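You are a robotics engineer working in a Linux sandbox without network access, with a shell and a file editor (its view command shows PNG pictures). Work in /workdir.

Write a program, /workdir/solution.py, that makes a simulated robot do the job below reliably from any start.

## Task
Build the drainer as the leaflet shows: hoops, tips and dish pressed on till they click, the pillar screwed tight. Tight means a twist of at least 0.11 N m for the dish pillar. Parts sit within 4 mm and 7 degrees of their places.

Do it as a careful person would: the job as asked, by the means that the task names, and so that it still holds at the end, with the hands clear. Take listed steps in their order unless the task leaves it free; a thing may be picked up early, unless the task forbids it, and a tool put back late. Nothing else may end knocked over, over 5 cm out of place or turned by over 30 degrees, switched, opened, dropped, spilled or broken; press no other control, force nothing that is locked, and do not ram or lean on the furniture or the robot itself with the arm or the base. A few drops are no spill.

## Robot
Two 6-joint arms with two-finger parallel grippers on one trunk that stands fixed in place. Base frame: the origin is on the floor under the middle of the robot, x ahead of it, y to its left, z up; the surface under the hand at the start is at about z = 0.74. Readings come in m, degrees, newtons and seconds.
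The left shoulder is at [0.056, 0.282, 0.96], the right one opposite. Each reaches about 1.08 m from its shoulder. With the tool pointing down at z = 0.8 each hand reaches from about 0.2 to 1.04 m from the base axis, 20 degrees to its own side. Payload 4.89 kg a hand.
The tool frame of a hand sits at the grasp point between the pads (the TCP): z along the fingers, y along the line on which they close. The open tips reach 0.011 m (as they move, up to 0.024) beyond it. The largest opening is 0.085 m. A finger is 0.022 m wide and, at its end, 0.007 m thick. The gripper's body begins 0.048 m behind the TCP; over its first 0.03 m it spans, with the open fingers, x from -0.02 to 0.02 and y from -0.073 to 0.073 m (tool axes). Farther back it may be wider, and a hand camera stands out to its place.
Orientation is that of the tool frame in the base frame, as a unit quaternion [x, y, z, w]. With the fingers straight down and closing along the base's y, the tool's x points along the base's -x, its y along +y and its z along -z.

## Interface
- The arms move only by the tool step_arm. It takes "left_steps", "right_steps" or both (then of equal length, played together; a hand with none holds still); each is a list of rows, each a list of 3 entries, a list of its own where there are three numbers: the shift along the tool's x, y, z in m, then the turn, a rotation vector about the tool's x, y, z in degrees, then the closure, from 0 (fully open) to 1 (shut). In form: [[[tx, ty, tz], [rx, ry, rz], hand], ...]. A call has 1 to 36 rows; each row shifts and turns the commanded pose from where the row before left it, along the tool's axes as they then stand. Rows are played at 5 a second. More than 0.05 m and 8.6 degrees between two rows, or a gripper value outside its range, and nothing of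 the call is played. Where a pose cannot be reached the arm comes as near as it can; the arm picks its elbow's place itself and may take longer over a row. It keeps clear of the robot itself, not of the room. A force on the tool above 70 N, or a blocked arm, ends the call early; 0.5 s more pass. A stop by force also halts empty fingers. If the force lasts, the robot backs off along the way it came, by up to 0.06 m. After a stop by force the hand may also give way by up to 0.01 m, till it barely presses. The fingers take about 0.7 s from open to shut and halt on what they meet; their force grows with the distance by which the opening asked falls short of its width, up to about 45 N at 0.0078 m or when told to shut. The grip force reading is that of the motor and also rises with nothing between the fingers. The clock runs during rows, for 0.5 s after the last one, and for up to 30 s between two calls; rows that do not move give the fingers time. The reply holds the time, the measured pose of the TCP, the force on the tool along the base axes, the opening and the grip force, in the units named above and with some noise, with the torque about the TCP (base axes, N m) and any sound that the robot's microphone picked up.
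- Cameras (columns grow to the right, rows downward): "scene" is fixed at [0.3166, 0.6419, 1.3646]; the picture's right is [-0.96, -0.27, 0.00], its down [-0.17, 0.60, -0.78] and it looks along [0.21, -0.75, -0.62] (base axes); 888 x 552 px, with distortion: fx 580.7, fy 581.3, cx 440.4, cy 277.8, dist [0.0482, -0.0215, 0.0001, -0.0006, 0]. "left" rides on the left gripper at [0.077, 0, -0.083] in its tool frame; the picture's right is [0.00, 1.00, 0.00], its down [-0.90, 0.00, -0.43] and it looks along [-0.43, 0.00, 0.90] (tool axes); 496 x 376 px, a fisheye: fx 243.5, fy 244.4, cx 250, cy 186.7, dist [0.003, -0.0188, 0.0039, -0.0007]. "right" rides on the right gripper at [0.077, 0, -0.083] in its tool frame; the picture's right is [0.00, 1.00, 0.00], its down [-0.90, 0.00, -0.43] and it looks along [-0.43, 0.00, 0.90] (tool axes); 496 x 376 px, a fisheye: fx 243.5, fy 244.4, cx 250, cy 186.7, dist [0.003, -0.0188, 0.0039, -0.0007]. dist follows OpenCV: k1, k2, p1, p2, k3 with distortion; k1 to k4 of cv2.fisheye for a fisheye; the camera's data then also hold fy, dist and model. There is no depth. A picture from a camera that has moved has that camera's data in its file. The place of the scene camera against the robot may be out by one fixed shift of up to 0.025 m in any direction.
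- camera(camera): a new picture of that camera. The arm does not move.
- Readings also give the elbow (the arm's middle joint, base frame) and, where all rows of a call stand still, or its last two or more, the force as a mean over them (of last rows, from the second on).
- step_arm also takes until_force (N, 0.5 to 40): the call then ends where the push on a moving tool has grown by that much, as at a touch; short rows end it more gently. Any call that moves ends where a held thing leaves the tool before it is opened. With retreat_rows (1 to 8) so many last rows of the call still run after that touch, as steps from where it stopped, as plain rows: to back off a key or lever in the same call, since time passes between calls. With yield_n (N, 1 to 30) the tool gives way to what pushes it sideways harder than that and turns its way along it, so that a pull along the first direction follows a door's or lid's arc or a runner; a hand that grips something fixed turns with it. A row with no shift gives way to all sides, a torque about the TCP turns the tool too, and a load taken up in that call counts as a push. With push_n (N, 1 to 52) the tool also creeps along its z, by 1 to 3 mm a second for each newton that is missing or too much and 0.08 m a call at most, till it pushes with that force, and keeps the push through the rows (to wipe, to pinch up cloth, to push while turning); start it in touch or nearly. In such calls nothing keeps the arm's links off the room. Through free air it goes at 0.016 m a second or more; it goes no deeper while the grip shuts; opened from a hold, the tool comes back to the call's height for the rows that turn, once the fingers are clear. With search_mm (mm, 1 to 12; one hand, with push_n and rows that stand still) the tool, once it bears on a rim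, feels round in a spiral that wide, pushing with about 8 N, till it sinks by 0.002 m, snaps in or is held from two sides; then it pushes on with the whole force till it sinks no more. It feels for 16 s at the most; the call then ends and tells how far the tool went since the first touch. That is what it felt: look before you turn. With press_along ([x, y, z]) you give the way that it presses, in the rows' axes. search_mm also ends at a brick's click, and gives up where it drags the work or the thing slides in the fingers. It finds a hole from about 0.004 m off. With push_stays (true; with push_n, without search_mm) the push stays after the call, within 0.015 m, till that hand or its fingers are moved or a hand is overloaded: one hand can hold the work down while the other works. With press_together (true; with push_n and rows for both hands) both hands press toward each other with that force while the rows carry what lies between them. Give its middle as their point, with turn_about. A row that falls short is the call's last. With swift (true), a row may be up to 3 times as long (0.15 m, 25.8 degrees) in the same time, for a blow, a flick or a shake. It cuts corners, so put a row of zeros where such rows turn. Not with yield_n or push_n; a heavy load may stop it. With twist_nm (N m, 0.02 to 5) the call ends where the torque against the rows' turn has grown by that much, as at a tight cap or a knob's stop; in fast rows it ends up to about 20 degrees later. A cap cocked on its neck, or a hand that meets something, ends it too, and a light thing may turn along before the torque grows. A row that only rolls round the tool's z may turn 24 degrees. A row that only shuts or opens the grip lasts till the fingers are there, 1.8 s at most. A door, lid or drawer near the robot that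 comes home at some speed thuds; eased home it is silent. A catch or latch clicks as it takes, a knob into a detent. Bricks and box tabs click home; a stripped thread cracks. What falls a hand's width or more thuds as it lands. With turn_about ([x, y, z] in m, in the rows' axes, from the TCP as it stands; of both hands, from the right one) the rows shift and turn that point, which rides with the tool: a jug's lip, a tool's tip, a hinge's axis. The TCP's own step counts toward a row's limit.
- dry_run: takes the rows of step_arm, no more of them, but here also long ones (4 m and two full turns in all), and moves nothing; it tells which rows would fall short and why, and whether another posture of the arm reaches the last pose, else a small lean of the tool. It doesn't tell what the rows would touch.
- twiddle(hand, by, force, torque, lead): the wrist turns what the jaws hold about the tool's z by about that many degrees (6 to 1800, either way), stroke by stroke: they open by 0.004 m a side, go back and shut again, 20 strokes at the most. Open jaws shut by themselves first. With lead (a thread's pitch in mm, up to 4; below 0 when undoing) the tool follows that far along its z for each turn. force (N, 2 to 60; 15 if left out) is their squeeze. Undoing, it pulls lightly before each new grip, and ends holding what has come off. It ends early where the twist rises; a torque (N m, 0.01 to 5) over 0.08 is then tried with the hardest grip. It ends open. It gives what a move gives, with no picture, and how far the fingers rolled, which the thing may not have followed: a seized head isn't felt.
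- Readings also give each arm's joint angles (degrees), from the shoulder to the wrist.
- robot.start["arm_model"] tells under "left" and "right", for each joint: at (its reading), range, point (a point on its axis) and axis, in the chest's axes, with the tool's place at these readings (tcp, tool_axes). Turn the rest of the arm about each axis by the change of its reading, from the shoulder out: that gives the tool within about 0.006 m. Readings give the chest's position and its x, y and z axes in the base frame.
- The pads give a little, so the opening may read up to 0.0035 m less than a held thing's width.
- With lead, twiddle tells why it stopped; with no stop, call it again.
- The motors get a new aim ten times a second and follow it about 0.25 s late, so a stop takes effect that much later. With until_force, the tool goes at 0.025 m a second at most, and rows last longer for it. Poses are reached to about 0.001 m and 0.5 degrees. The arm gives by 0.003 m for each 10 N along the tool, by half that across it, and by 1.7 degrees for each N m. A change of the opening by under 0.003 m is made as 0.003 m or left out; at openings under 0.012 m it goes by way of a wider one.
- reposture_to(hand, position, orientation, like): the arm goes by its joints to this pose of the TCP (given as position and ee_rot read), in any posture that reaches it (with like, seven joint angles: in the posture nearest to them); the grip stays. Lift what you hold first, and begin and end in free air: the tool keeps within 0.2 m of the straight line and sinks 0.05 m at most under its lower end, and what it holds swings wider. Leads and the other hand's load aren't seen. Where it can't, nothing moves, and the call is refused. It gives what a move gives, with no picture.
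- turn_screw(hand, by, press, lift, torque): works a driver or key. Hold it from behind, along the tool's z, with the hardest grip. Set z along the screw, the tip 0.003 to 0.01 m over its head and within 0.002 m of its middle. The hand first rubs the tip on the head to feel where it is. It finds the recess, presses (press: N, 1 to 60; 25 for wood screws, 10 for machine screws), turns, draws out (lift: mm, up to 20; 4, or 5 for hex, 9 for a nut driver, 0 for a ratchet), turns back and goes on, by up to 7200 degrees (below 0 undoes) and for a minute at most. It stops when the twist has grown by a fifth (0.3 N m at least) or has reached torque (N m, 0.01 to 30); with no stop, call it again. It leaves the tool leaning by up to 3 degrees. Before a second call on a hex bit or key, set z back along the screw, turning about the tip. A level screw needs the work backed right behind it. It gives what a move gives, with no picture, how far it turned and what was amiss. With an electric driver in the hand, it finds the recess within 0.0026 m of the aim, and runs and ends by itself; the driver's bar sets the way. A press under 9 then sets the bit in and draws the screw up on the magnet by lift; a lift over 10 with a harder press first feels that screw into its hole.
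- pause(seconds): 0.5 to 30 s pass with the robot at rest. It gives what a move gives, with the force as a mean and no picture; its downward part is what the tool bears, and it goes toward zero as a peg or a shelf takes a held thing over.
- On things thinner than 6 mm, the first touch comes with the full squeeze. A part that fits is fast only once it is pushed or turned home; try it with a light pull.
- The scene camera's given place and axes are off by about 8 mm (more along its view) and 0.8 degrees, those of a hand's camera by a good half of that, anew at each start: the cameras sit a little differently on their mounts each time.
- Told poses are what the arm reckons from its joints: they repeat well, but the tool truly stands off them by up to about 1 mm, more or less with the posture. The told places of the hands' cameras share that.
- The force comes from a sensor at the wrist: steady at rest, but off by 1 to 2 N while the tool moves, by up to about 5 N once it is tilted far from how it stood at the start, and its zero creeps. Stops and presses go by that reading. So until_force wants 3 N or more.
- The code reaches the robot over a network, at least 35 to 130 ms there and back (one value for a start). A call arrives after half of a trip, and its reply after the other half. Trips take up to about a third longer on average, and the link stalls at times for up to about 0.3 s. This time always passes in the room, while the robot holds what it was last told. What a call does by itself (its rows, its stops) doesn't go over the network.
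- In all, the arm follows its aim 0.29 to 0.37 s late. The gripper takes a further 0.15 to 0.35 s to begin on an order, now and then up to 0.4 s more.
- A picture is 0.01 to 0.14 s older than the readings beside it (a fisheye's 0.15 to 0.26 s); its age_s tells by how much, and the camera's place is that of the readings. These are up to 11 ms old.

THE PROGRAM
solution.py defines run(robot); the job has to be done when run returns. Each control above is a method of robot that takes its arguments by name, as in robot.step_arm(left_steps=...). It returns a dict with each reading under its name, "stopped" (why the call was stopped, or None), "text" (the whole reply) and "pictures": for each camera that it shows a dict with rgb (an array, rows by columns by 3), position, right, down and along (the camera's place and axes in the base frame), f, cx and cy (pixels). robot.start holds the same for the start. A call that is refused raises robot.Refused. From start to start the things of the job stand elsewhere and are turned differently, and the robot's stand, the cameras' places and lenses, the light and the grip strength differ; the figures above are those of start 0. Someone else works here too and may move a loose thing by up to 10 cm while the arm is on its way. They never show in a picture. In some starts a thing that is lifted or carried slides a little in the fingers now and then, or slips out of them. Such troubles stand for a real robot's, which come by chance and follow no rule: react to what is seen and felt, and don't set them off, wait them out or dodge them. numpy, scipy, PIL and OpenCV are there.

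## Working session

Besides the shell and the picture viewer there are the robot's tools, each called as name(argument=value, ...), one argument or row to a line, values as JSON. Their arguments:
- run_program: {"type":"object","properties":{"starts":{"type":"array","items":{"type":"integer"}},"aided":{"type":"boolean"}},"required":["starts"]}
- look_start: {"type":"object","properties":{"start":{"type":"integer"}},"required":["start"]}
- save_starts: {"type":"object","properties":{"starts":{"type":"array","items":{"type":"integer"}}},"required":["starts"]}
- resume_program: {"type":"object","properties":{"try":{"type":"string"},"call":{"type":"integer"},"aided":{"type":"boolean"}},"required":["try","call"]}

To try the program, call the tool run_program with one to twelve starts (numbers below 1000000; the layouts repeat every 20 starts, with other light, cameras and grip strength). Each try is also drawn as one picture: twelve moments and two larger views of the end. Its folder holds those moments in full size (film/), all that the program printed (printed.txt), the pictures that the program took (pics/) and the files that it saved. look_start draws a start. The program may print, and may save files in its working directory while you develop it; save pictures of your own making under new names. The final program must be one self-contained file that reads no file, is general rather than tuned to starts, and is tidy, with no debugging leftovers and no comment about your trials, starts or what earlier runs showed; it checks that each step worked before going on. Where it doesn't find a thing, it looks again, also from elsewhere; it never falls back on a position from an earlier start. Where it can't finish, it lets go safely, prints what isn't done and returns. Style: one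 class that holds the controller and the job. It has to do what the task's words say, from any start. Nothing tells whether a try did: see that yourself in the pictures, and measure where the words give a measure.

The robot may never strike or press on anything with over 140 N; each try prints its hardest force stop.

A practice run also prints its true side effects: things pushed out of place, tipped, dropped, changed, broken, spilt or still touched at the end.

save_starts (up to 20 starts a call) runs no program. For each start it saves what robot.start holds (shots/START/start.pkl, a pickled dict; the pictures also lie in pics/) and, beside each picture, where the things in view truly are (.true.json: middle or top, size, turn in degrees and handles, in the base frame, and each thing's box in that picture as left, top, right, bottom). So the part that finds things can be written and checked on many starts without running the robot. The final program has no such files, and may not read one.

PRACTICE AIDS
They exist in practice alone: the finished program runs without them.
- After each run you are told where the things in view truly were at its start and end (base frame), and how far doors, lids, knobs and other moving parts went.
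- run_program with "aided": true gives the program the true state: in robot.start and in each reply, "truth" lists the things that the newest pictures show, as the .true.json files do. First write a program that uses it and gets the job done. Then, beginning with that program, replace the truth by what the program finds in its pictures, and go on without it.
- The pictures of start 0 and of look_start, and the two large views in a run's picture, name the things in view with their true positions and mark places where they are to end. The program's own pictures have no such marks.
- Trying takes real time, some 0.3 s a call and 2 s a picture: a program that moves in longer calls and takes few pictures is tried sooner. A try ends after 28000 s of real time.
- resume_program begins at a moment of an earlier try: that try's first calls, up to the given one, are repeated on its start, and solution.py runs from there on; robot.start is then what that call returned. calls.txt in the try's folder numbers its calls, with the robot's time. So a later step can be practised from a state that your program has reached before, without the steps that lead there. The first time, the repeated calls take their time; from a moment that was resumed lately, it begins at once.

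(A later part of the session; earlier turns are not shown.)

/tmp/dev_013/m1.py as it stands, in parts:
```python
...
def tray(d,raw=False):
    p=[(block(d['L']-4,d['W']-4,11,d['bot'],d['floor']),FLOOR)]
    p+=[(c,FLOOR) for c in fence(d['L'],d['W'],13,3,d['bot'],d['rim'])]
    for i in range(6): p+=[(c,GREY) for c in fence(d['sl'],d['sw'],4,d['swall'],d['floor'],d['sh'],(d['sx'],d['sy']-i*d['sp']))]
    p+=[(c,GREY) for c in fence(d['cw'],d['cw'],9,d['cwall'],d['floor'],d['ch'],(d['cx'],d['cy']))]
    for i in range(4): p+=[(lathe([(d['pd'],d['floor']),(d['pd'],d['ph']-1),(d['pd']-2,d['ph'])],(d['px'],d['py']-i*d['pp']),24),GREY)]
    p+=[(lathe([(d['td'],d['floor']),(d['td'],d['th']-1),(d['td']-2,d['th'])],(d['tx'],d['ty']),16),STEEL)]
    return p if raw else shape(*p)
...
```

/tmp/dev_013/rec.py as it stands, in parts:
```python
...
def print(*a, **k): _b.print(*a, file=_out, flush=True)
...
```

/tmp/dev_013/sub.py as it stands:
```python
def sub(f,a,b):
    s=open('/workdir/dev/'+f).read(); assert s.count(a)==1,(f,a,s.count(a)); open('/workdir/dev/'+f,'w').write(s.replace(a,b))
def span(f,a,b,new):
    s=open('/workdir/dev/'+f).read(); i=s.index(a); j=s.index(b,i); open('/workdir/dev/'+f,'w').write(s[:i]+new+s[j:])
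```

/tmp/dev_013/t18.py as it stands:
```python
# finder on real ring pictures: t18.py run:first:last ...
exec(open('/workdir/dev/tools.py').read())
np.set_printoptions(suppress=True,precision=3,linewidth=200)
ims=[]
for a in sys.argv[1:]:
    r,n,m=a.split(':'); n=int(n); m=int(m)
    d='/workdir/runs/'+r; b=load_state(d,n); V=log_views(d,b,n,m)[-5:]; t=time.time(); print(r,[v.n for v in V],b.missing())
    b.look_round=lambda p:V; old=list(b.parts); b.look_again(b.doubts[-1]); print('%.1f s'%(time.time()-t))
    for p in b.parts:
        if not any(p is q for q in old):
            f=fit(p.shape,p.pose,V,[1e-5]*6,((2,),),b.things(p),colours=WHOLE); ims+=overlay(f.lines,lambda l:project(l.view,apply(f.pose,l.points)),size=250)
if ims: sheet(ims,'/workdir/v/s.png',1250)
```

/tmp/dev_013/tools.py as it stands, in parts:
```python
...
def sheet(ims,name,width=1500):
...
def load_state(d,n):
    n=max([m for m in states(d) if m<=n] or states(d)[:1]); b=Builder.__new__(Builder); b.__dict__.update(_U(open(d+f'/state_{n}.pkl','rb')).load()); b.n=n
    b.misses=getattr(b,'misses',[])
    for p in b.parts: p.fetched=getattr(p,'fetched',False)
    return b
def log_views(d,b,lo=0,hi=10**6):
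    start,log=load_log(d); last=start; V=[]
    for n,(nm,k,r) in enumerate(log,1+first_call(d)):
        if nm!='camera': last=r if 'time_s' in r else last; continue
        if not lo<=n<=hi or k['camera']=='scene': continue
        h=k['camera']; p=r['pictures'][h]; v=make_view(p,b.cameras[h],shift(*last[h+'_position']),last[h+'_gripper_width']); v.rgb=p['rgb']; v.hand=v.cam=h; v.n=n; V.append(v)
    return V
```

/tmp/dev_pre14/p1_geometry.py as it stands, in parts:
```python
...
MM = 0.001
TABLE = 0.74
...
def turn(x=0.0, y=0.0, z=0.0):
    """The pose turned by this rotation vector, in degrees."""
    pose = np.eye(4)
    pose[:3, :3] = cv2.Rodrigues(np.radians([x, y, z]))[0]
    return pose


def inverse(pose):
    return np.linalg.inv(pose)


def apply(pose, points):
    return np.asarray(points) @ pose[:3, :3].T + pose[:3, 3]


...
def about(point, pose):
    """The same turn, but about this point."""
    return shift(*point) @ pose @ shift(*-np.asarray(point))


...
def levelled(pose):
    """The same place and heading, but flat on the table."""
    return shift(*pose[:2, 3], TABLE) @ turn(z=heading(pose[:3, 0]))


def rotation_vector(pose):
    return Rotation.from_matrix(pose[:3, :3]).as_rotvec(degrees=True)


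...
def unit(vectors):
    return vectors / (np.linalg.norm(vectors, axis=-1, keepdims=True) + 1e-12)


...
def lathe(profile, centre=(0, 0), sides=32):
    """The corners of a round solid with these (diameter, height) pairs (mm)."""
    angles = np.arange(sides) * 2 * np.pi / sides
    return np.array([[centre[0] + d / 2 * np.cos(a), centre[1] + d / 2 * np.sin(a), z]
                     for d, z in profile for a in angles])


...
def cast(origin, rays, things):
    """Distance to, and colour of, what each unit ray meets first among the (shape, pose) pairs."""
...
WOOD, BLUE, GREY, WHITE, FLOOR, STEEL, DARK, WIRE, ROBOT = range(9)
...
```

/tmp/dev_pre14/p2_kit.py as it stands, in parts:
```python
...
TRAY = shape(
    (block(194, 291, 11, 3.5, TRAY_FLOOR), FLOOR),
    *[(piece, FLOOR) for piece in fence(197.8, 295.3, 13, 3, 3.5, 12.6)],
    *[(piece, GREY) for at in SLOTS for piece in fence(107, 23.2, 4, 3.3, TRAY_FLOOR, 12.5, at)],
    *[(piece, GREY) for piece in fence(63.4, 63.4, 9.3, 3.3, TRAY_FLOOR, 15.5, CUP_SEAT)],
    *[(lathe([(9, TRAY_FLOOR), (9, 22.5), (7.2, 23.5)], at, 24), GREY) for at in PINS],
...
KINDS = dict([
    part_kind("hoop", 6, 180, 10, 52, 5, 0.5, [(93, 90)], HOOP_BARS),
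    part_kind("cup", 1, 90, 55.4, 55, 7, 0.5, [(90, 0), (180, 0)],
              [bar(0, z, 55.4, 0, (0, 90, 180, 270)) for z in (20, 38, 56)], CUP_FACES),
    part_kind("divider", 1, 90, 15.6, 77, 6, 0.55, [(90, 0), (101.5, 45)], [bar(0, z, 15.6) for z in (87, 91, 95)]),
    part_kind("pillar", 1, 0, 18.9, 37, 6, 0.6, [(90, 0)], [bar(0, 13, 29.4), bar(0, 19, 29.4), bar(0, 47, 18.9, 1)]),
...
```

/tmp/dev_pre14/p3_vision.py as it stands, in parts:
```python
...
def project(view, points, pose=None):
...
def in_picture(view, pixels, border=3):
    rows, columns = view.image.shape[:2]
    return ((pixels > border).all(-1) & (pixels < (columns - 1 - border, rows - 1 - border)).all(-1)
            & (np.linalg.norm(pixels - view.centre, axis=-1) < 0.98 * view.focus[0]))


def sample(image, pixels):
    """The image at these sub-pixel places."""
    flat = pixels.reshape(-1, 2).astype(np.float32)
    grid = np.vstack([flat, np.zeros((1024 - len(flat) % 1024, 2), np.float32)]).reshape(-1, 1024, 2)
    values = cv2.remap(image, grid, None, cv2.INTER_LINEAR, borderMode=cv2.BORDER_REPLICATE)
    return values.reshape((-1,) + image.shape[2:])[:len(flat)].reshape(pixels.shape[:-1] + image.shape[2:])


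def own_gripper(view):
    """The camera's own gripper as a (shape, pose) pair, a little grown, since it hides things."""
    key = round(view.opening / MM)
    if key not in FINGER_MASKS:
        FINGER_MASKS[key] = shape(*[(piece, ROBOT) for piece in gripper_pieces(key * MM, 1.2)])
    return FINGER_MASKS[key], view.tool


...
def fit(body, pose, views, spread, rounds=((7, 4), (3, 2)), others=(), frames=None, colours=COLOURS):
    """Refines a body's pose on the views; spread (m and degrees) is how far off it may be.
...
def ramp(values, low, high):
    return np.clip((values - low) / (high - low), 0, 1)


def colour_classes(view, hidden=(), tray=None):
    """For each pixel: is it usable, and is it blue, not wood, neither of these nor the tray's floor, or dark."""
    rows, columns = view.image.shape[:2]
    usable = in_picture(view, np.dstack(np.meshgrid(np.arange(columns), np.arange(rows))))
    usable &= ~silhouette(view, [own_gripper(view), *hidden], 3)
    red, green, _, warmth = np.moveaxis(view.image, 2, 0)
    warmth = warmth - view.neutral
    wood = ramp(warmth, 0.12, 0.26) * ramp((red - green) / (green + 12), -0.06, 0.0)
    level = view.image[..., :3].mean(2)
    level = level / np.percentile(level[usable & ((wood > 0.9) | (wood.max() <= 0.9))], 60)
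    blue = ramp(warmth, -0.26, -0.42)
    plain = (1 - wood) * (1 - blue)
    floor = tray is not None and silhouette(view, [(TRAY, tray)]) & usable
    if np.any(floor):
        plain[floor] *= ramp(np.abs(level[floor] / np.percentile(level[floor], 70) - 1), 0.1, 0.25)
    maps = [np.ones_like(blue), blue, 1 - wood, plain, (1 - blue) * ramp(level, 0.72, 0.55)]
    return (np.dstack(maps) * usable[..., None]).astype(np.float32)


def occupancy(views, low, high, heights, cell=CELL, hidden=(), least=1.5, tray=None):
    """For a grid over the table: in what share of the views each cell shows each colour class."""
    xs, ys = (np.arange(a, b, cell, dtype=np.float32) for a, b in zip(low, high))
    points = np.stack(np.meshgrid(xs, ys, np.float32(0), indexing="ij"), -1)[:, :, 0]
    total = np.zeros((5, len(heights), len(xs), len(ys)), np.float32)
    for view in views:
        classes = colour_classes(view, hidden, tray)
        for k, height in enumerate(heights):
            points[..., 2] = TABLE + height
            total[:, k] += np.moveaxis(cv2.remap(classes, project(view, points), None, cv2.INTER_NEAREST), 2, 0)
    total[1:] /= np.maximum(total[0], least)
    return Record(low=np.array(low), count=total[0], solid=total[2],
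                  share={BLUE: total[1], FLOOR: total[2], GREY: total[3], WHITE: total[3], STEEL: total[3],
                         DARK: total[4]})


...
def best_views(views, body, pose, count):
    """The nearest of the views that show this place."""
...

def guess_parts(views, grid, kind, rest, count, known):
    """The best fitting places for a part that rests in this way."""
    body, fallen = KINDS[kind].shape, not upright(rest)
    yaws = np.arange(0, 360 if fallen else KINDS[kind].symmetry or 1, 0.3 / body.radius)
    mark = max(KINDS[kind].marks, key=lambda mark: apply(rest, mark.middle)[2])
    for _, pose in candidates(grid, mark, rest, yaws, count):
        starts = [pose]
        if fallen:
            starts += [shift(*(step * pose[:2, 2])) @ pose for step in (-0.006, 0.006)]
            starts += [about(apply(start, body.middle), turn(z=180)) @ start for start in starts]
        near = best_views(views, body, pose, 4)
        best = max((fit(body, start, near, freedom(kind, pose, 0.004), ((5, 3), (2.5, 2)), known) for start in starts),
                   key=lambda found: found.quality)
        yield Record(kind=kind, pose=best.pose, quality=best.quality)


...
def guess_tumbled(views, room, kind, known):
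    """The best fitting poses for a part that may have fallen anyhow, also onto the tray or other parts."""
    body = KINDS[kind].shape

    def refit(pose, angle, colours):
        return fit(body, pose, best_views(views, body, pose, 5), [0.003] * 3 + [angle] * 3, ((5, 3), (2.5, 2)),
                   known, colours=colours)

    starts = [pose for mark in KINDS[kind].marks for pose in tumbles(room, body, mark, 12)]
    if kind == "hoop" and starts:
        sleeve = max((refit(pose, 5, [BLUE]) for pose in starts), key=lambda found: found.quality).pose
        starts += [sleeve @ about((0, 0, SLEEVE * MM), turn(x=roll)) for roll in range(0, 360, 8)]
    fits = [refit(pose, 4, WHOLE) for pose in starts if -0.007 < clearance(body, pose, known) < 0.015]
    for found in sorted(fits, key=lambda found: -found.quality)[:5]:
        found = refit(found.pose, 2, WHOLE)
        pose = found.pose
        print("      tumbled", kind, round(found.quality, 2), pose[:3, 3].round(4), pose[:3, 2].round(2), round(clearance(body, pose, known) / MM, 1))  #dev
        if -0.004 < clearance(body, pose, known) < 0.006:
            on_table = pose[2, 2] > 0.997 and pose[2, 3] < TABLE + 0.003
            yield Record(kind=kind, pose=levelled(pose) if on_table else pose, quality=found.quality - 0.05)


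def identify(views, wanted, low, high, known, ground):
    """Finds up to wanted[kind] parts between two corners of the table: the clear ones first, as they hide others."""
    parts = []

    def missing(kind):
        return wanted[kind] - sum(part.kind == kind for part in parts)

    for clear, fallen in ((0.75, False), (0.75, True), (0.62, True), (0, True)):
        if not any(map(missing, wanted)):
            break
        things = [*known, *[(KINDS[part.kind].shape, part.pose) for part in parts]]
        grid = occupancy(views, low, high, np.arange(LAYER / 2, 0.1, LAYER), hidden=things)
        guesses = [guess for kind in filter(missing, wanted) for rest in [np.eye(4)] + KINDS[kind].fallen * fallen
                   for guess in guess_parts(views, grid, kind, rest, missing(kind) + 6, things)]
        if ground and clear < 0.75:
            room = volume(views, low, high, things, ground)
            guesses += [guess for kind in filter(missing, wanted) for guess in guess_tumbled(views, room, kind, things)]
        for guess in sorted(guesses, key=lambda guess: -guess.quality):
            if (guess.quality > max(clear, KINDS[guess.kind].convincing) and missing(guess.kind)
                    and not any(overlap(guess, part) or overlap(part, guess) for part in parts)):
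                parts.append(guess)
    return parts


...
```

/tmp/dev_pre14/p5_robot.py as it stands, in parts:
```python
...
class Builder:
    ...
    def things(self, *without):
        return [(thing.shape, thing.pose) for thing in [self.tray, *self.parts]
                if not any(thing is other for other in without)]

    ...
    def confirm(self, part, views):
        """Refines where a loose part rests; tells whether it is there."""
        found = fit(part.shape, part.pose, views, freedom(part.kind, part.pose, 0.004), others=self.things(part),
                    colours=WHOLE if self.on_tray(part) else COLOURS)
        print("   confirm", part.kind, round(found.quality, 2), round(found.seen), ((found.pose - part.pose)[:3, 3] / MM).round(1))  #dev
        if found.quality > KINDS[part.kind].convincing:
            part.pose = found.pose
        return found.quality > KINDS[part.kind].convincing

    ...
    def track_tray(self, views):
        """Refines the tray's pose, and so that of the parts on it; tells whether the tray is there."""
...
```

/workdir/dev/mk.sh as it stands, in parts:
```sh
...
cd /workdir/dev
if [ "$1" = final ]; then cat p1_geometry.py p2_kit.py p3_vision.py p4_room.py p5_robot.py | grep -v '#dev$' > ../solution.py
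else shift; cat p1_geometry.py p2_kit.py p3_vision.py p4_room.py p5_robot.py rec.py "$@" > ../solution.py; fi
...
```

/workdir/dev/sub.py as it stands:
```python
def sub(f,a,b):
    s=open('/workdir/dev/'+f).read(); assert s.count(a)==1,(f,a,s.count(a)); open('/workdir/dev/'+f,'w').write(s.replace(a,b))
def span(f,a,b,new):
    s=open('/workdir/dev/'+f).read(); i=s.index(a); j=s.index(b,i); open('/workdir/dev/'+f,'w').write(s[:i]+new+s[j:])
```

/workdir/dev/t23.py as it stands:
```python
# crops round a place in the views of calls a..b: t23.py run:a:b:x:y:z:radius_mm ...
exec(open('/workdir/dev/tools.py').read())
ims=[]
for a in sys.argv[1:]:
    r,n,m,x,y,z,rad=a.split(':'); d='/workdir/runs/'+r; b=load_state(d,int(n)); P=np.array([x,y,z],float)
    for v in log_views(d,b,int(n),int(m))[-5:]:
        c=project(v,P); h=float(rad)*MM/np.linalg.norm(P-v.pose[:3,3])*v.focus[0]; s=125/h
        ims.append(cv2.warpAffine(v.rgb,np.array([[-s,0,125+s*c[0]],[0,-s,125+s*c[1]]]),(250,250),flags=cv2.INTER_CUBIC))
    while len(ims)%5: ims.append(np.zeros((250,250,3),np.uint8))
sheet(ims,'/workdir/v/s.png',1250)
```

```bash
cd /workdir; sed -n 429,480p runs/013_start81/log.txt | cut -c1-170; python dev/t23.py 013_start81:662:673:0.683:0.236:0.749:22 013_start83:475:486:0.509:-0.155:0.75:22 013_start83:563:574:0.654:0.223:0.75:22 013_start84:495:510:0.441:-0.1:0.749:22 013_start84:665:676:0.524:-0.167:0.749:22
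```

```text
== checkpoint 654
pick tip left [0.683 0.352 0.74 ] yaw 15 to 15 lean 0 0 w 19 31 2.5 cost 8.4 t 1374.4
   confirm tip 0.84 79 [-0.3 -0.1  0. ]
   held 0.82 68 [ 0.3  0.5  0.4  0.  -0.1 -0. ] 0.0189 [ 0.6 -0.2 -0.5]
      #662 step_arm {} 1391.3 ['heard: thud']
Mishap: test drop tip
== checkpoint 662
search [0.586 0.174] {'tip': 1}
   tray 0.75 5524 [-0.32 -0.51  0.15 -0.15 -0.09  0.07]
  part tip [0.683 0.236 0.749] 0.93 tilt 90
== checkpoint 673
   direct 123.0
   aside 3.5 6.8
pick tip left [0.683 0.236 0.749] yaw -15 to 0 lean 15 15 w 19 31 3.5 cost 3.5 t 1409.0
   confirm tip 0.85 86 [ 1.5  0.1 -0.1]
   held 0.8 61 [ 0.2  0.1 -0.1  0.  -0.   0. ] 0.0179 [-0.5 -0.2  2.4]
   put [ 0.6  0.1 -0.3]
search [0.556 0.277] {}
      tumbled tip 0.93 [0.5565 0.2757 0.7471] [ 1.    0.01 -0.  ] -2.3
      tumbled tip 0.84 [0.5744 0.2772 0.7525] [-0.86 -0.14 -0.49] -4.2
      tumbled tip 0.54 [0.5686 0.2651 0.7456] [-0.42  0.88  0.24] -3.5
      tumbled tip 0.54 [0.5687 0.2778 0.7424] [-0.23 -0.36  0.9 ] -1.6
  part tip [0.556 0.276 0.747] 0.88 tilt 90
== checkpoint 697
pick tip left [0.556 0.276 0.747] yaw 1 to 2 lean 45 45 w 19 31 3.5 cost 4.1 t 1453.9
   confirm tip 0.85 83 [-1.1  0.4  0. ]
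   held 0.5 63 [ 0.   0.4 -0.1 -0.  -0.   0. ] 0.0189 [-0.2  0.1 -0.1]
   put [ 0.3 -0.4  1.4]
== checkpoint 709
pick tip left [0.687 0.276 0.74 ] yaw 0 to 0 lean 0 0 w 19 31 2.5 cost 6.3 t 1481.7
   confirm tip 0.84 79 [ 0.2 -0.4  0. ]
   held 0.82 67 [-0.4  1.  -0.1 -0.   0.   0. ] 0.0189 [-0.1  0.4  0.6]
   tray 0.76 890 [ 0.02  0.23  0.45 -0.04  0.05  0.  ]
   host 0.46 136 [0.06 0.56 0.   0.   0.   0.  ]
   height [ 0.3  0.4 10.5] [-1.6, 0.7, 0.5] False
   height [ 0.5  0.3 10.5] [-1.6, 0.5, 0.0] False
      #722 step_arm {'push_n': 10, 'search_mm': 3} 1517.2 ['the left tool went since the first touch: [0.0006, -0.0022, 0.0002]']
   height [ 1.6 -2.2 10.8] [-1.7, 1.6, 6.2] False
Mishap: the tip does not go in
== checkpoint 722
   put [-0.1  0.2 -0.4]
search [0.574 0.145] {}
   tray 0.73 6115 [ 0.03  0.02  0.09 -0.06 -0.03  0.01]
   confirm tip 0.93 238 [-2.2 -1.3  0. ]
== checkpoint 739
pick tip left [0.444 0.135 0.74 ] yaw 0 to 0 lean 0 0 w 19 31 2.5 cost 6.3 t 1544.7
   confirm tip 0.84 79 [1.5 1.  0. ]
   held 0.82 68 [-0.5  0.3 -0.1 -0.   0.   0. ] 0.0189 [-0.2 -0.2  0. ]
   tray 0.73 918 [-0.16  0.01  0.65  0.01  0.02  0.14]
   host 0.39 135 [-0.11  0.51  0.    0.    0.    0.  ]
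   height [ 0.4  0.1 10.5] [-1.8, 0.2, -0.3] False
   height [ 0.4 -0.1 10.5] [-1.2, 0.8, 0.4] False
```

View /workdir/v/s.png

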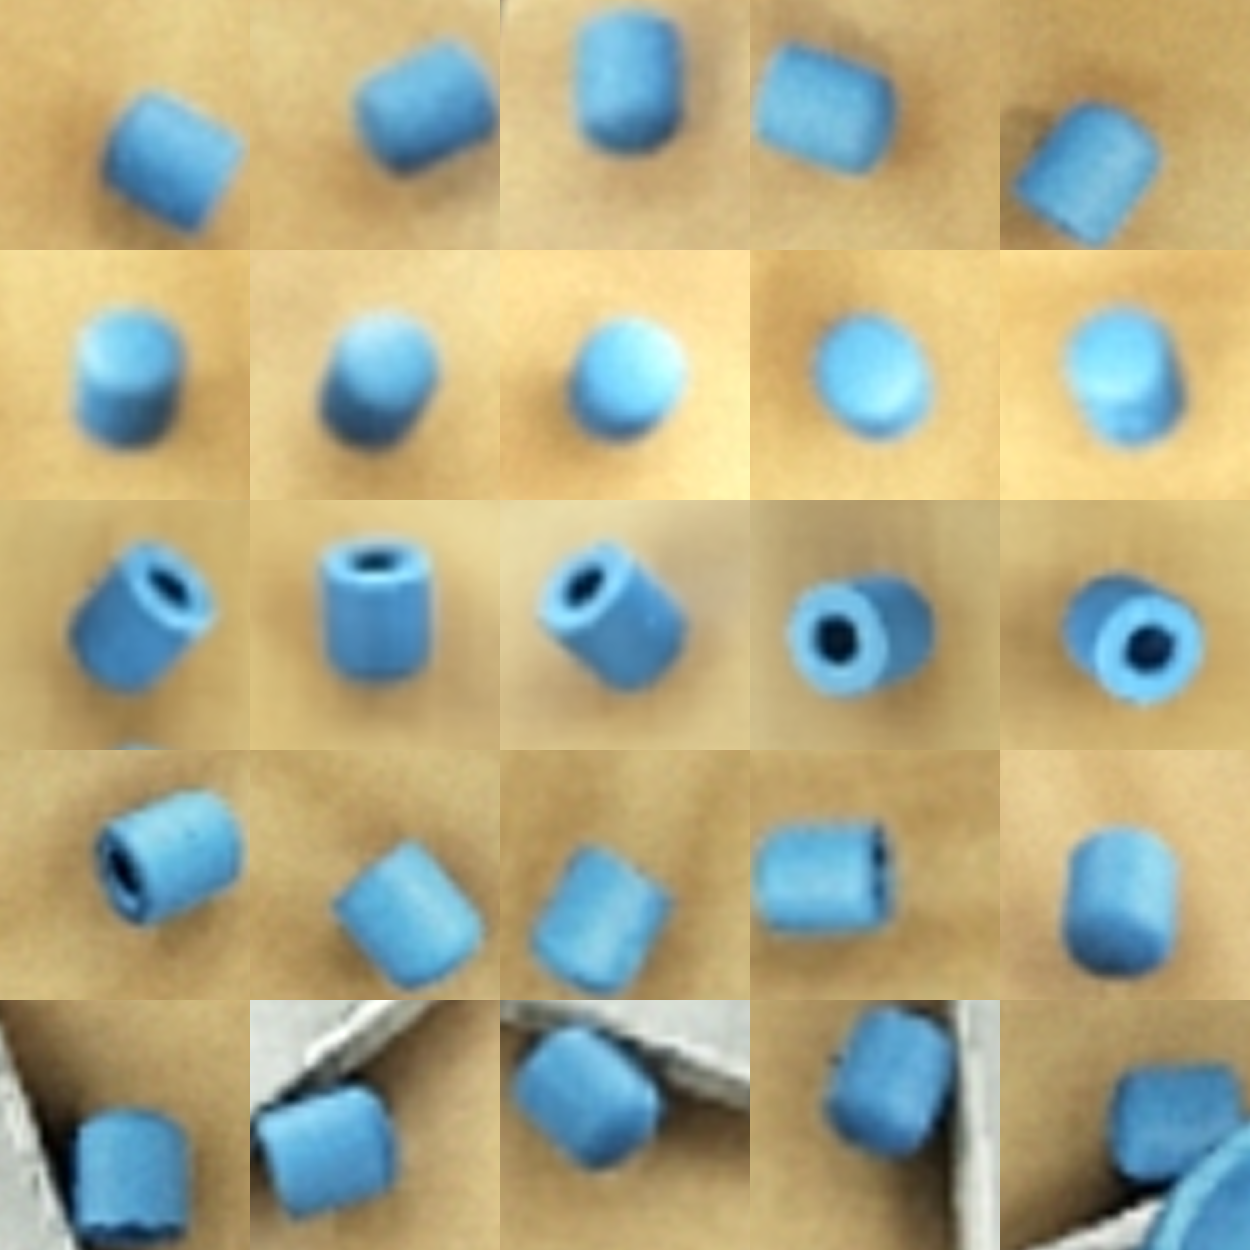

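```bash
cd /workdir; grep -n "tip" runs/013_start84/log.txt | grep "part tip\|pick\|Mishap" | cut -c1-150 | tail -32;  python dev/t23.py 013_start81:686:697:0.566:0.276:0.749:22 013_start81:728:739:0.444:0.135:0.75:22 013_start84:462:473:0.56:-0.087:0.756:25  013_start84:495:506:0.56:-0.087:0.756:25
```

```text
6:  part tip [ 0.482 -0.304  0.74 ] 0.93 tilt 0
7:  part tip [ 0.441 -0.07   0.74 ] 0.92 tilt 0
8:  part tip [ 0.43  -0.133  0.74 ] 0.92 tilt 0
321:pick tip right [ 0.442 -0.07   0.74 ] yaw 0 to -1 lean 0 0 w 19 31 2.5 cost 6.3 t 920.5
325:Mishap: test drop tip
335:  part tip [ 0.56  -0.087  0.756] 0.83 tilt 87
339:pick tip right [ 0.43  -0.133  0.74 ] yaw 0 to -1 lean 0 0 w 19 31 2.5 cost 6.3 t 958.8
352:pick tip right [ 0.482 -0.304  0.74 ] yaw 0 to -1 lean 0 0 w 19 31 2.5 cost 6.5 t 985.7
356:Mishap: test drop tip
363:  part tip [ 0.441 -0.1    0.749] 0.94 tilt 91
364:  part tip [ 0.561 -0.084  0.758] 0.73 tilt 105
370:pick tip left [ 0.441 -0.1    0.749] yaw 76 to 0 lean 31 60 w 19 31 3.5 cost 6.6 t 1017.8
373:Mishap: the fingers missed the tip
381:  part tip [ 0.441 -0.096  0.749] 0.9 tilt 96
387:pick tip left [ 0.441 -0.096  0.749] yaw 77 to 90 lean 6 5 w 19 31 3.5 cost 3.7 t 1060.5
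396:  part tip [0.468 0.127 0.75 ] 0.84 tilt 98
402:pick tip left [0.468 0.127 0.75 ] yaw 87 to 75 lean 53 45 w 19 31 3.5 cost 5.5 t 1104.7
409:pick tip left [0.507 0.178 0.74 ] yaw 0 to -1 lean 0 0 w 19 31 2.5 cost 6.4 t 1139.5
411:Mishap: the tip is not where it was
430:  part tip [0.507 0.178 0.743] 0.9 tilt 21
434:pick tip left [0.507 0.178 0.743] yaw 87 to 90 lean 21 0 w 19 31 2.5 cost 0.2 t 1182.0
441:pick tip left [0.507 0.178 0.74 ] yaw 0 to -1 lean 0 0 w 19 31 2.5 cost 6.4 t 1206.1
450:Mishap: the tip does not go in
460:  part tip [ 0.577 -0.086  0.761] 0.71 tilt 117
464:pick tip left [ 0.467 -0.262  0.74 ] yaw 0 to -1 lean 0 0 w 19 31 2.5 cost 6.4 t 1271.4
467:Mishap: the fingers missed the tip
472:  part tip [ 0.427 -0.181  0.749] 0.94 tilt 90
478:pick tip right [ 0.427 -0.181  0.749] yaw -55 to -60 lean 45 45 w 19 31 3.5 cost 4.3 t 1312.8
485:pick tip right [ 0.467 -0.263  0.74 ] yaw -30 to -31 lean 0 0 w 19 31 2.5 cost 6.6 t 1342.0
488:Mishap: test drop tip
498:  part tip [ 0.524 -0.167  0.749] 0.88 tilt 88
504:pick tip right [0.641 0.107 0.74 ] yaw 75 to 74 lean 0 0 w 19 31 2.5 cost 6.9 t 1372.3
```

View /workdir/v/s.png

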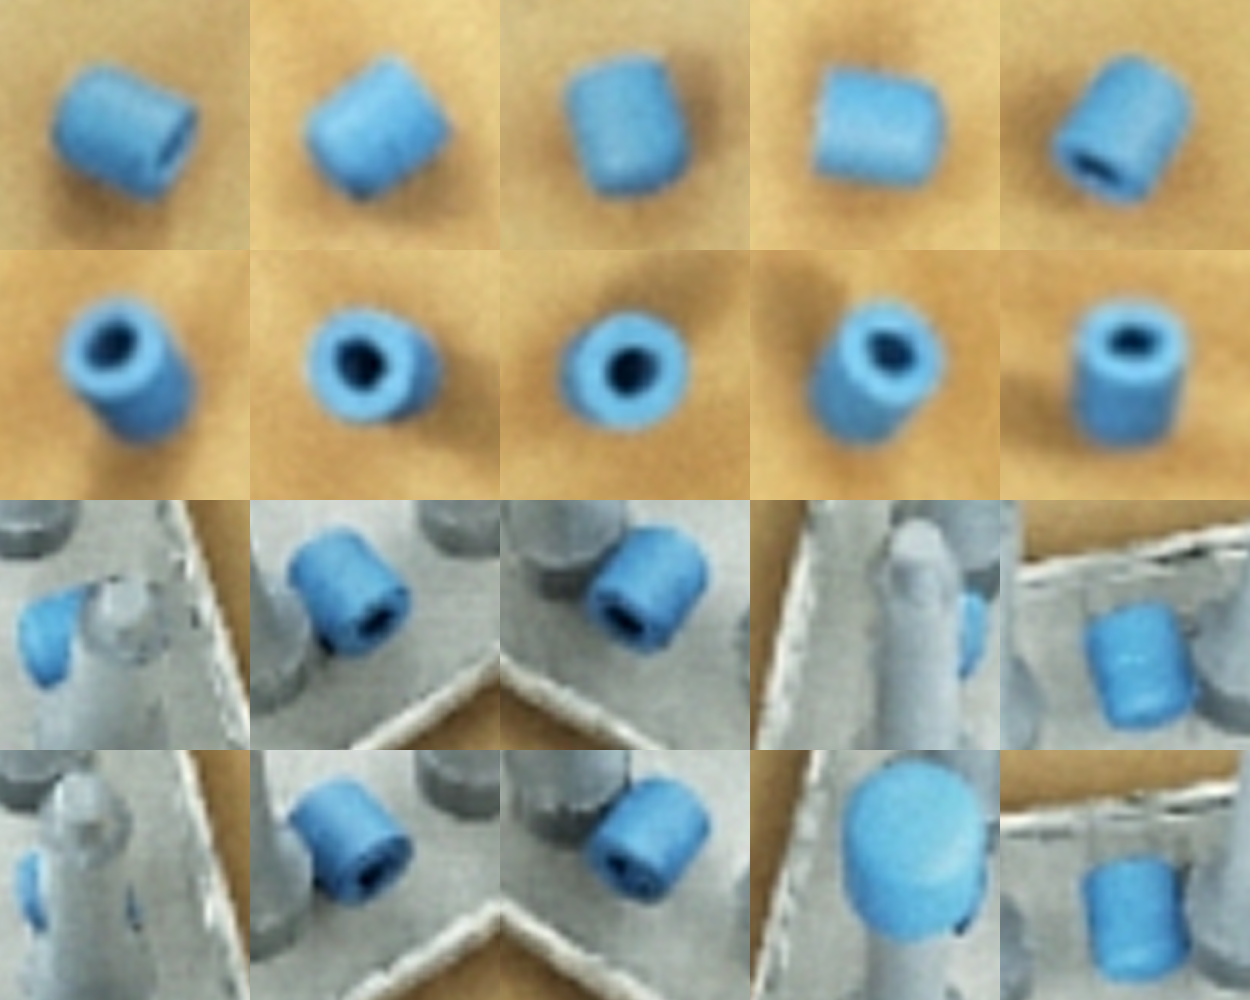

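```bash
cd /workdir/dev; python - <<'E'
from sub import *
sub('p3_vision.py','''def guess_parts(views, grid''','''def socket_vote(view, pose, others):
    """Above zero where a view shows a tip's dark socket at the foot of this pose or none at its top, else below."""
    eye = view.pose[:3, 3]
    top = apply(inverse(pose), eye)[2] > 0
    face = apply(pose, lathe([(d, top * KINDS["tip"].height / MM) for d in (2, 5, 14)], sides=12) * MM)
    sight, pixels = face.mean(0) - eye, project(view, face)
    hidden = cast(eye, unit(face - eye), [own_gripper(view), *others])[0] < np.linalg.norm(sight) - 0.01
    if hidden[:24].any() or not in_picture(view, pixels).all():
        return 0.0
    blue = sample(view.image, pixels)[:, 2]
    dark = ramp(blue[:24].min() / np.median(blue[24:]), 0.85, 0.55)
    print("      socket", top, round(abs(unit(sight) @ pose[:3, 2]), 2), round(blue[:24].min() / np.median(blue[24:]), 2))  #dev
    return (1 - 2 * top) * (2 * dark - 1) * ramp(abs(unit(sight) @ pose[:3, 2]), 0.15, 0.5)


def end_for_end(kind, pose, views, others):
    """Whether a part lies the other way round than this pose says; only a tip's outline leaves that open."""
    return kind == "tip" and sum(socket_vote(view, pose, others) for view in views) < -0.1


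def guess_parts(views, grid''')
E
cat > t24.py <<'E'
exec(open('/workdir/dev/tools.py').read())
np.set_printoptions(suppress=True,precision=3,linewidth=200)
for a in sys.argv[1:]:
    r,n,m=a.split(':'); n=int(n); m=int(m)
    d='/workdir/runs/'+r; b=load_state(d,m); V=log_views(d,b,n,m)[-5:]; print(r,[v.n for v in V],b.n)
    for p in b.parts:
        if p.kind=='tip' and not p.site and best_views(V,p.shape,p.pose,4):
            print(p.pose[:3,3],p.pose[:3,2]); print(round(sum(socket_vote(v,p.pose,b.things(p)) for v in V),2))
E
python t24.py 013_start81:662:673 013_start81:686:697 013_start81:728:739 013_start83:475:486 013_start83:563:574 013_start84:462:473 013_start84:495:506 013_start84:665:676 | awk '/socket/{printf "%s,%s,%s  ",$2,$3,$4; next}{print}'
```

```text
013_start81 [665, 667, 669, 671, 673] 673
[0.683 0.236 0.749] [ 0.967 -0.254 -0.002]
False,0.04,0.92  False,0.4,1.0  False,0.57,0.96  False,0.36,1.07  True,0.03,0.94  -2.33
013_start81 [689, 691, 693, 695, 697] 697
[0.556 0.276 0.747] [ 1.     0.01  -0.001]
True,0.12,1.08  False,0.24,1.04  False,0.38,1.09  False,0.04,1.04  True,0.28,0.93  -0.54
013_start81 [731, 733, 735, 737, 739] 739
[0.444 0.135 0.74 ] [0. 0. 1.]
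True,0.79,0.32  True,0.95,0.16  True,0.96,0.16  True,0.8,0.39  True,0.72,0.4  -5.0
013_start83 [478, 480, 482, 484, 486] 486
[0.49  0.136 0.74 ] [0. 0. 1.]
True,0.81,1.14  True,0.63,1.15  True,0.57,1.11  True,0.63,1.09  4.0
[ 0.666 -0.17   0.74 ] [0. 0. 1.]
True,0.75,1.12  True,0.68,1.09  True,0.91,1.08  True,0.98,1.05  4.0
[0.559 0.356 0.74 ] [0. 0. 1.]
True,0.4,1.01  0.71
[ 0.509 -0.155  0.74 ] [0. 0. 1.]
True,0.8,1.13  True,0.87,1.13  True,0.96,1.05  True,0.96,1.08  True,0.86,1.12  5.0
013_start83 [566, 568, 570, 572, 574] 574
[0.654 0.223 0.742] [0.214 0.204 0.955]
True,0.59,0.47  True,0.5,0.55  True,0.62,0.41  True,0.87,0.2  True,0.92,0.28  -4.99
013_start84 [465, 467, 469, 471, 473] 473
[0.641 0.107 0.74 ] [0. 0. 1.]
True,0.76,1.15  1.0
[ 0.482 -0.304  0.74 ] [0. 0. 1.]
True,0.63,1.08  True,0.71,1.08  True,0.9,1.07  True,0.9,1.07  True,0.72,1.07  5.0
[ 0.43  -0.133  0.74 ] [0. 0. 1.]
True,0.93,1.04  True,0.98,1.05  True,0.82,1.14  True,0.72,1.12  4.0
[ 0.56  -0.087  0.756] [0.997 0.042 0.06 ]
True,0.16,0.93  False,0.22,0.42  False,0.27,0.35  True,0.05,1.01  True,0.4,0.96  1.27
013_start84 [498, 500, 502, 504, 506] 506
[0.641 0.107 0.74 ] [0. 0. 1.]
True,0.77,1.1  True,0.64,1.11  True,0.76,1.12  3.0
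[ 0.441 -0.1    0.749] [-0.235 -0.972 -0.01 ]
False,0.47,0.62  False,0.3,0.4  True,0.09,1.03  True,0.15,1.08  False,0.12,0.78  0.93
[ 0.561 -0.084  0.758] [ 0.932 -0.26  -0.253]
False,0.59,0.41  False,0.48,0.59  True,0.1,1.0  1.69
013_start84 [668, 670, 672, 674, 676] 676
[0.641 0.107 0.74 ] [0. 0. 1.]
True,0.56,1.07  1.0
[ 0.578 -0.087  0.761] [-0.886  0.084 -0.456]
False,0.28,1.01  True,0.05,0.69  True,0.07,0.85  -0.38
[ 0.524 -0.167  0.749] [0.318 0.947 0.034]
True,0.1,0.94  False,0.06,1.0  False,0.44,0.85  False,0.54,1.0  False,0.25,1.07  -2.11
```

```bash
cd /workdir/dev; python - <<'E'
from sub import *
sub('p3_vision.py','''    print("      socket", top, round(abs(unit(sight) @ pose[:3, 2]), 2), round(blue[:24].min() / np.median(blue[24:]), 2))  #dev
''','')
sub('p3_vision.py','''                parts.append(guess)
    return parts''','''                if end_for_end(guess.kind, guess.pose, views, things):
                    body = KINDS[guess.kind].shape
                    pose = guess.pose @ about(body.middle, turn(x=180))
                    guess.pose = settled(fit(body, pose, best_views(views, body, pose, 5), [0.002] * 3 + [2] * 3,
                                             others=things).pose)
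                parts.append(guess)
    return parts''')
sub('p3_vision.py','''            on_table = pose[2, 2] > 0.997 and pose[2, 3] < TABLE + 0.003
            yield Record(kind=kind, pose=levelled(pose) if on_table else pose, quality=found.quality - 0.05)''','''            yield Record(kind=kind, pose=settled(pose), quality=found.quality - 0.05)''')
sub('p1_geometry.py','''def rotation_vector(pose):''','''def settled(pose):
    """A part's pose, made level if it all but stands on the table."""
    return levelled(pose) if pose[2, 2] > 0.997 and pose[2, 3] < TABLE + 0.003 else pose


def rotation_vector(pose):''')
sub('p5_robot.py','''        if found.quality > KINDS[part.kind].convincing:
            part.pose = found.pose
        return found.quality > KINDS[part.kind].convincing''','''        if found.quality < KINDS[part.kind].convincing or end_for_end(part.kind, found.pose, views, self.things(part)):
            return False
        part.pose = found.pose
        return True''')
E
python t18.py 013_start81:662:673 013_start83:563:574 013_start84:462:473 013_start84:495:506 013_start84:665:676 | grep -v tumbled
cat > t25.py <<'E'
# class maps round a place: t25.py run:a:b:x:y:z:radius_mm
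exec(open('/workdir/dev/tools.py').read())
ims=[]
for a in sys.argv[1:]:
    r,n,m,x,y,z,rad=a.split(':'); d='/workdir/runs/'+r; b=load_state(d,int(n)); P=np.array([x,y,z],float)
    V=log_views(d,b,int(n),int(m))[-5:]; b.track_tray(V); rows=[[],[],[]]
    for v in V:
        c=project(v,P); h=float(rad)*MM/np.linalg.norm(P-v.pose[:3,3])*v.focus[0]; s=125/h
        M=np.array([[-s,0,125+s*c[0]],[0,-s,125+s*c[1]]])
        cl=colour_classes(v,[t for t in b.things() if t[0] is not TRAY],b.tray.pose)
        w=np.clip(128-(v.image[...,3]-v.neutral)*800,0,255)
        for row,im in zip(rows,(v.rgb,np.dstack([w]*3).astype(np.uint8),(np.dstack([cl[...,3],cl[...,3],1-cl[...,0]])*255).astype(np.uint8))):
            row.append(cv2.warpAffine(im,M,(250,250),flags=cv2.INTER_LINEAR))
    for row in rows: ims+=row+[np.zeros((250,250,3),np.uint8)]*(5-len(row))
sheet(ims,'/workdir/v/s.png',1250)
E
python t25.py 013_start85:335:346:0.544:-0.047:0.761:70 013_start96:590:601:0.596:-0.046:0.761:70
```

```text
013_start81 [665, 667, 669, 671, 673] {'tip': 1}
   tray 0.75 5524 [-0.32 -0.51  0.15 -0.15 -0.09  0.07]
  part tip [0.702 0.231 0.748] 0.93 tilt 90
1.0 s
013_start83 [566, 568, 570, 572, 574] {'tip': 1}
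   tray 0.81 5932 [-0.17  0.66 -0.21  0.18 -0.12 -0.05]
  part tip [0.658 0.226 0.76 ] 0.9 tilt 162
2.9 s
013_start84 [465, 467, 469, 471, 473] {'peg': 1, 'tip': 1}
   tray 0.83 6160 [ 0.81 -0.2   0.31 -0.05 -0.16  0.2 ]
   confirm tip 0.93 206 [-0.1  0.   0. ]
  part tip [ 0.56  -0.087  0.756] 0.83 tilt 87
  doubtful peg [ 0.586 -0.027  0.752] 0.5 tilt 40
9.1 s
013_start84 [498, 500, 502, 504, 506] {'peg': 1, 'tip': 1}
   tray 0.8 6558 [-0.09  0.16  0.2  -0.03 -0.14 -0.07]
  part tip [ 0.441 -0.1    0.749] 0.94 tilt 91
  part tip [ 0.561 -0.084  0.758] 0.73 tilt 105
8.9 s
013_start84 [668, 670, 672, 674, 676] {'peg': 1, 'tip': 1}
   tray 0.88 3118 [ 0.32 -0.49  0.13  0.09 -0.16  0.18]
   confirm tip 0.83 208 [ 0.8 -1.4 -0. ]
  part tip [ 0.53  -0.149  0.749] 0.89 tilt 93
  part tip [ 0.56  -0.086  0.758] 0.82 tilt 99
9.9 s
   tray 0.8 7056 [ 0.25 -0.08  0.36 -0.17  0.02 -0.1 ]
   tray 0.78 7542 [-0.27  0.05  0.07  0.17 -0.05 -0.06]
```

View /workdir/v/s.png

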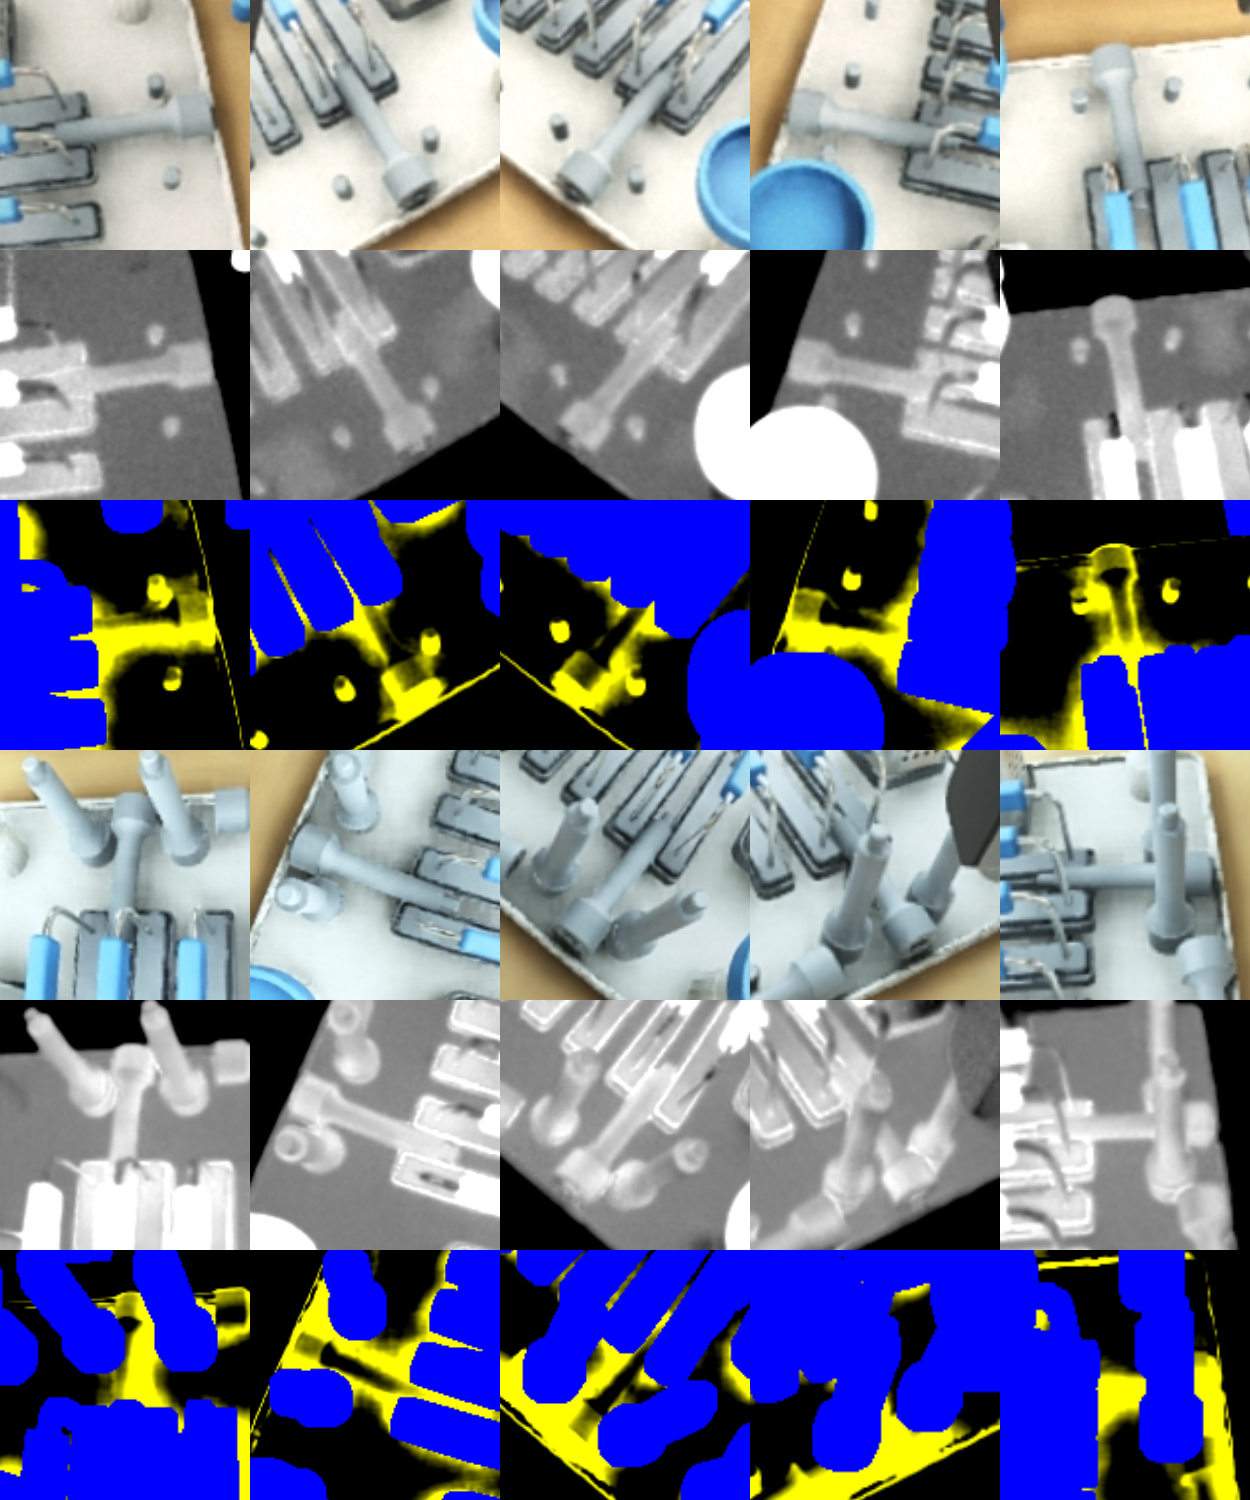

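```bash
cd /workdir/dev; python - <<'E'
from sub import *
sub('p3_vision.py','''    """For each pixel: is it usable, and is it blue, not wood, neither of these nor the tray's floor, or dark."""''',
'''    """For each pixel: is it usable, blue, not wood, plain (none of these nor the tray's floor), cool grey, or dark."""''')
sub('p3_vision.py','''    plain = (1 - wood) * (1 - blue)
''','''    plain, grey = (1 - wood) * (1 - blue), (1 - wood) * (1 - blue)
''')
sub('p3_vision.py','''    maps = [np.ones_like(blue), blue, 1 - wood, plain, (1 - blue)''','''        grey[floor] *= ramp(warmth[floor] - np.percentile(warmth[floor], 70), -0.025, -0.06)
    maps = [np.ones_like(blue), blue, 1 - wood, plain, grey, (1 - blue)''')
sub('p3_vision.py','total = np.zeros((5, len','total = np.zeros((6, len')
sub('p3_vision.py','''    return Record(low=np.array(low), count=total[0], solid=total[2],
                  share={BLUE: total[1], FLOOR: total[2], GREY: total[3], WHITE: total[3], STEEL: total[3],
                         DARK: total[4]})''','''    count, blue, not_wood, plain, grey, dark = total
    return Record(low=np.array(low), count=count, solid=not_wood,
                  share={BLUE: blue, FLOOR: not_wood, GREY: grey, WHITE: plain, STEEL: plain, DARK: dark})''')
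sub('p3_vision.py','''        classes = colour_classes(view, hidden, tray)
        for k, height in enumerate(heights):
            points[..., 2] = TABLE + height
            total[:, k] += np.moveaxis(cv2.remap(classes, project(view, points), None, cv2.INTER_NEAREST), 2, 0)''','''        classes = colour_classes(view, hidden, tray)
        for k, height in enumerate(heights):
            points[..., 2] = TABLE + height
            total[:, k] += np.moveaxis(cv2.remap(classes, project(view, points), None, cv2.INTER_NEAREST), 2, 0)''')
E
python t18.py 013_start85:335:346 013_start85:397:408 013_start96:525:536 013_start96:590:601 013_start84:411:422 | cut -c1-120
```

```text
013_start85 [338, 340, 342, 344, 346] {'peg': 1}
   tray 0.8 7056 [ 0.25 -0.08  0.36 -0.17  0.02 -0.1 ]
   confirm tip 0.94 228 [ 0.2 -0.2  0. ]
   confirm tip 0.94 220 [-0.1  0.6  0. ]
      tumbled peg 0.72 [ 0.497 -0.048  0.759] [1.   0.01 0.02] -1.7
      tumbled peg 0.58 [ 0.497 -0.051  0.767] [ 0.99  0.06 -0.09] 0.5
      tumbled peg 0.56 [ 0.507 -0.048  0.758] [1.   0.02 0.06] -2.2
      tumbled peg 0.58 [ 0.494 -0.046  0.751] [ 0.98 -0.03  0.22] -2.2
      tumbled peg 0.51 [ 0.52  -0.049  0.755] [0.99 0.05 0.14] -2.2
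  doubtful peg [ 0.497 -0.048  0.759] 0.67 tilt 89
5.6 s
013_start85 [400, 402, 404, 406, 408] {'peg': 2}
   tray 0.79 7389 [ 0.   -0.63  0.5  -0.14 -0.01 -0.02]
   confirm tip 0.93 205 [-0.2 -0.2  0. ]
   confirm tip 0.94 224 [-0.  -0.1  0. ]
      tumbled peg 0.75 [ 0.546 -0.013  0.761] [-0.14  0.99 -0.09] -1.7
      tumbled peg 0.69 [ 0.497 -0.048  0.759] [1.   0.01 0.01] -1.1
      tumbled peg 0.69 [ 0.497 -0.048  0.759] [1.   0.01 0.02] -1.2
      tumbled peg 0.75 [ 0.546 -0.013  0.763] [-0.14  0.98 -0.14] -2.2
      tumbled peg 0.54 [ 0.494 -0.048  0.755] [ 0.95 -0.02  0.3 ] -2.2
  part peg [ 0.546 -0.013  0.763] 0.7 tilt 98
  doubtful peg [ 0.497 -0.048  0.759] 0.64 tilt 89
4.4 s
013_start96 [528, 530, 532, 534, 536] {'peg': 1}
   tray 0.81 7904 [ 0.    0.12  0.26  0.11 -0.11 -0.03]
   confirm tip 0.94 240 [ 0.6 -0.1  0. ]
   confirm tip 0.94 218 [ 0.1 -0.2  0. ]
      tumbled peg 0.7 [0.558 0.004 0.761] [-0.09  0.99 -0.05] -0.5
      tumbled peg 0.51 [ 0.559 -0.012  0.757] [-0.08  1.    0.04] -2.2
      tumbled peg 0.55 [0.557 0.028 0.765] [-0.12  0.97 -0.19] -2.2
      tumbled peg 0.5 [0.553 0.086 0.749] [ 0.03 -0.97  0.26] -3.6
      tumbled peg 0.5 [ 0.562 -0.004  0.769] [-0.15  0.97 -0.19] -2.1
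  doubtful peg [0.558 0.004 0.761] 0.65 tilt 93
5.6 s
013_start96 [593, 595, 597, 599, 601] {'peg': 2}
   tray 0.78 7542 [-0.27  0.05  0.07  0.17 -0.05 -0.06]
   confirm tip 0.94 241 [-0.1 -0.1  0. ]
   confirm tip 0.93 203 [0.3 0.1 0. ]
      tumbled peg 0.76 [ 0.55  -0.045  0.76 ] [ 1.   -0.03 -0.  ] -0.9
      tumbled peg 0.7 [0.558 0.004 0.761] [-0.1   0.99 -0.06] -0.5
      tumbled peg 0.65 [ 0.551 -0.045  0.758] [ 0.98 -0.02  0.21] -2.2
      tumbled peg 0.6 [ 0.553 -0.044  0.779] [ 0.95 -0.03 -0.32] -2.2
      tumbled peg 0.55 [ 0.55  -0.046  0.755] [0.91 0.03 0.41] -2.2
  part peg [ 0.55  -0.045  0.76 ] 0.71 tilt 90
  doubtful peg [0.558 0.004 0.761] 0.65 tilt 93
5.7 s
013_start84 [414, 416, 418, 420, 422] {'peg': 1}
   tray 0.81 6869 [ 0.27 -0.23  0.06  0.14 -0.09  0.03]
   confirm tip 0.93 212 [-0.2 -0.3  0. ]
   confirm tip 0.93 203 [ 1.  -0.3  0. ]
      tumbled peg 0.53 [ 0.583 -0.031  0.754] [ 0.8  -0.1   0.59] -2.1
      tumbled peg 0.53 [ 0.591 -0.031  0.749] [ 0.56 -0.07  0.83] -2.2
      tumbled peg 0.5 [ 0.59  -0.033  0.75 ] [0.45 0.12 0.88] -2.2
      tumbled peg 0.45 [ 0.6   -0.039  0.749] [0.27 0.1  0.96] -2.2
      tumbled peg 0.34 [0.795 0.069 0.754] [-0.23 -0.26  0.94] 9.9
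      tumbled peg 0.53 [ 0.583 -0.031  0.754] [ 0.8  -0.1   0.59] -2.1
      tumbled peg 0.53 [ 0.591 -0.031  0.749] [ 0.56 -0.07  0.83] -2.2
      tumbled peg 0.5 [ 0.59  -0.033  0.75 ] [0.45 0.12 0.88] -2.2
      tumbled peg 0.45 [ 0.6   -0.039  0.749] [0.27 0.1  0.96] -2.2
      tumbled peg 0.34 [0.795 0.069 0.754] [-0.23 -0.26  0.94] 9.9
6.0 s
```

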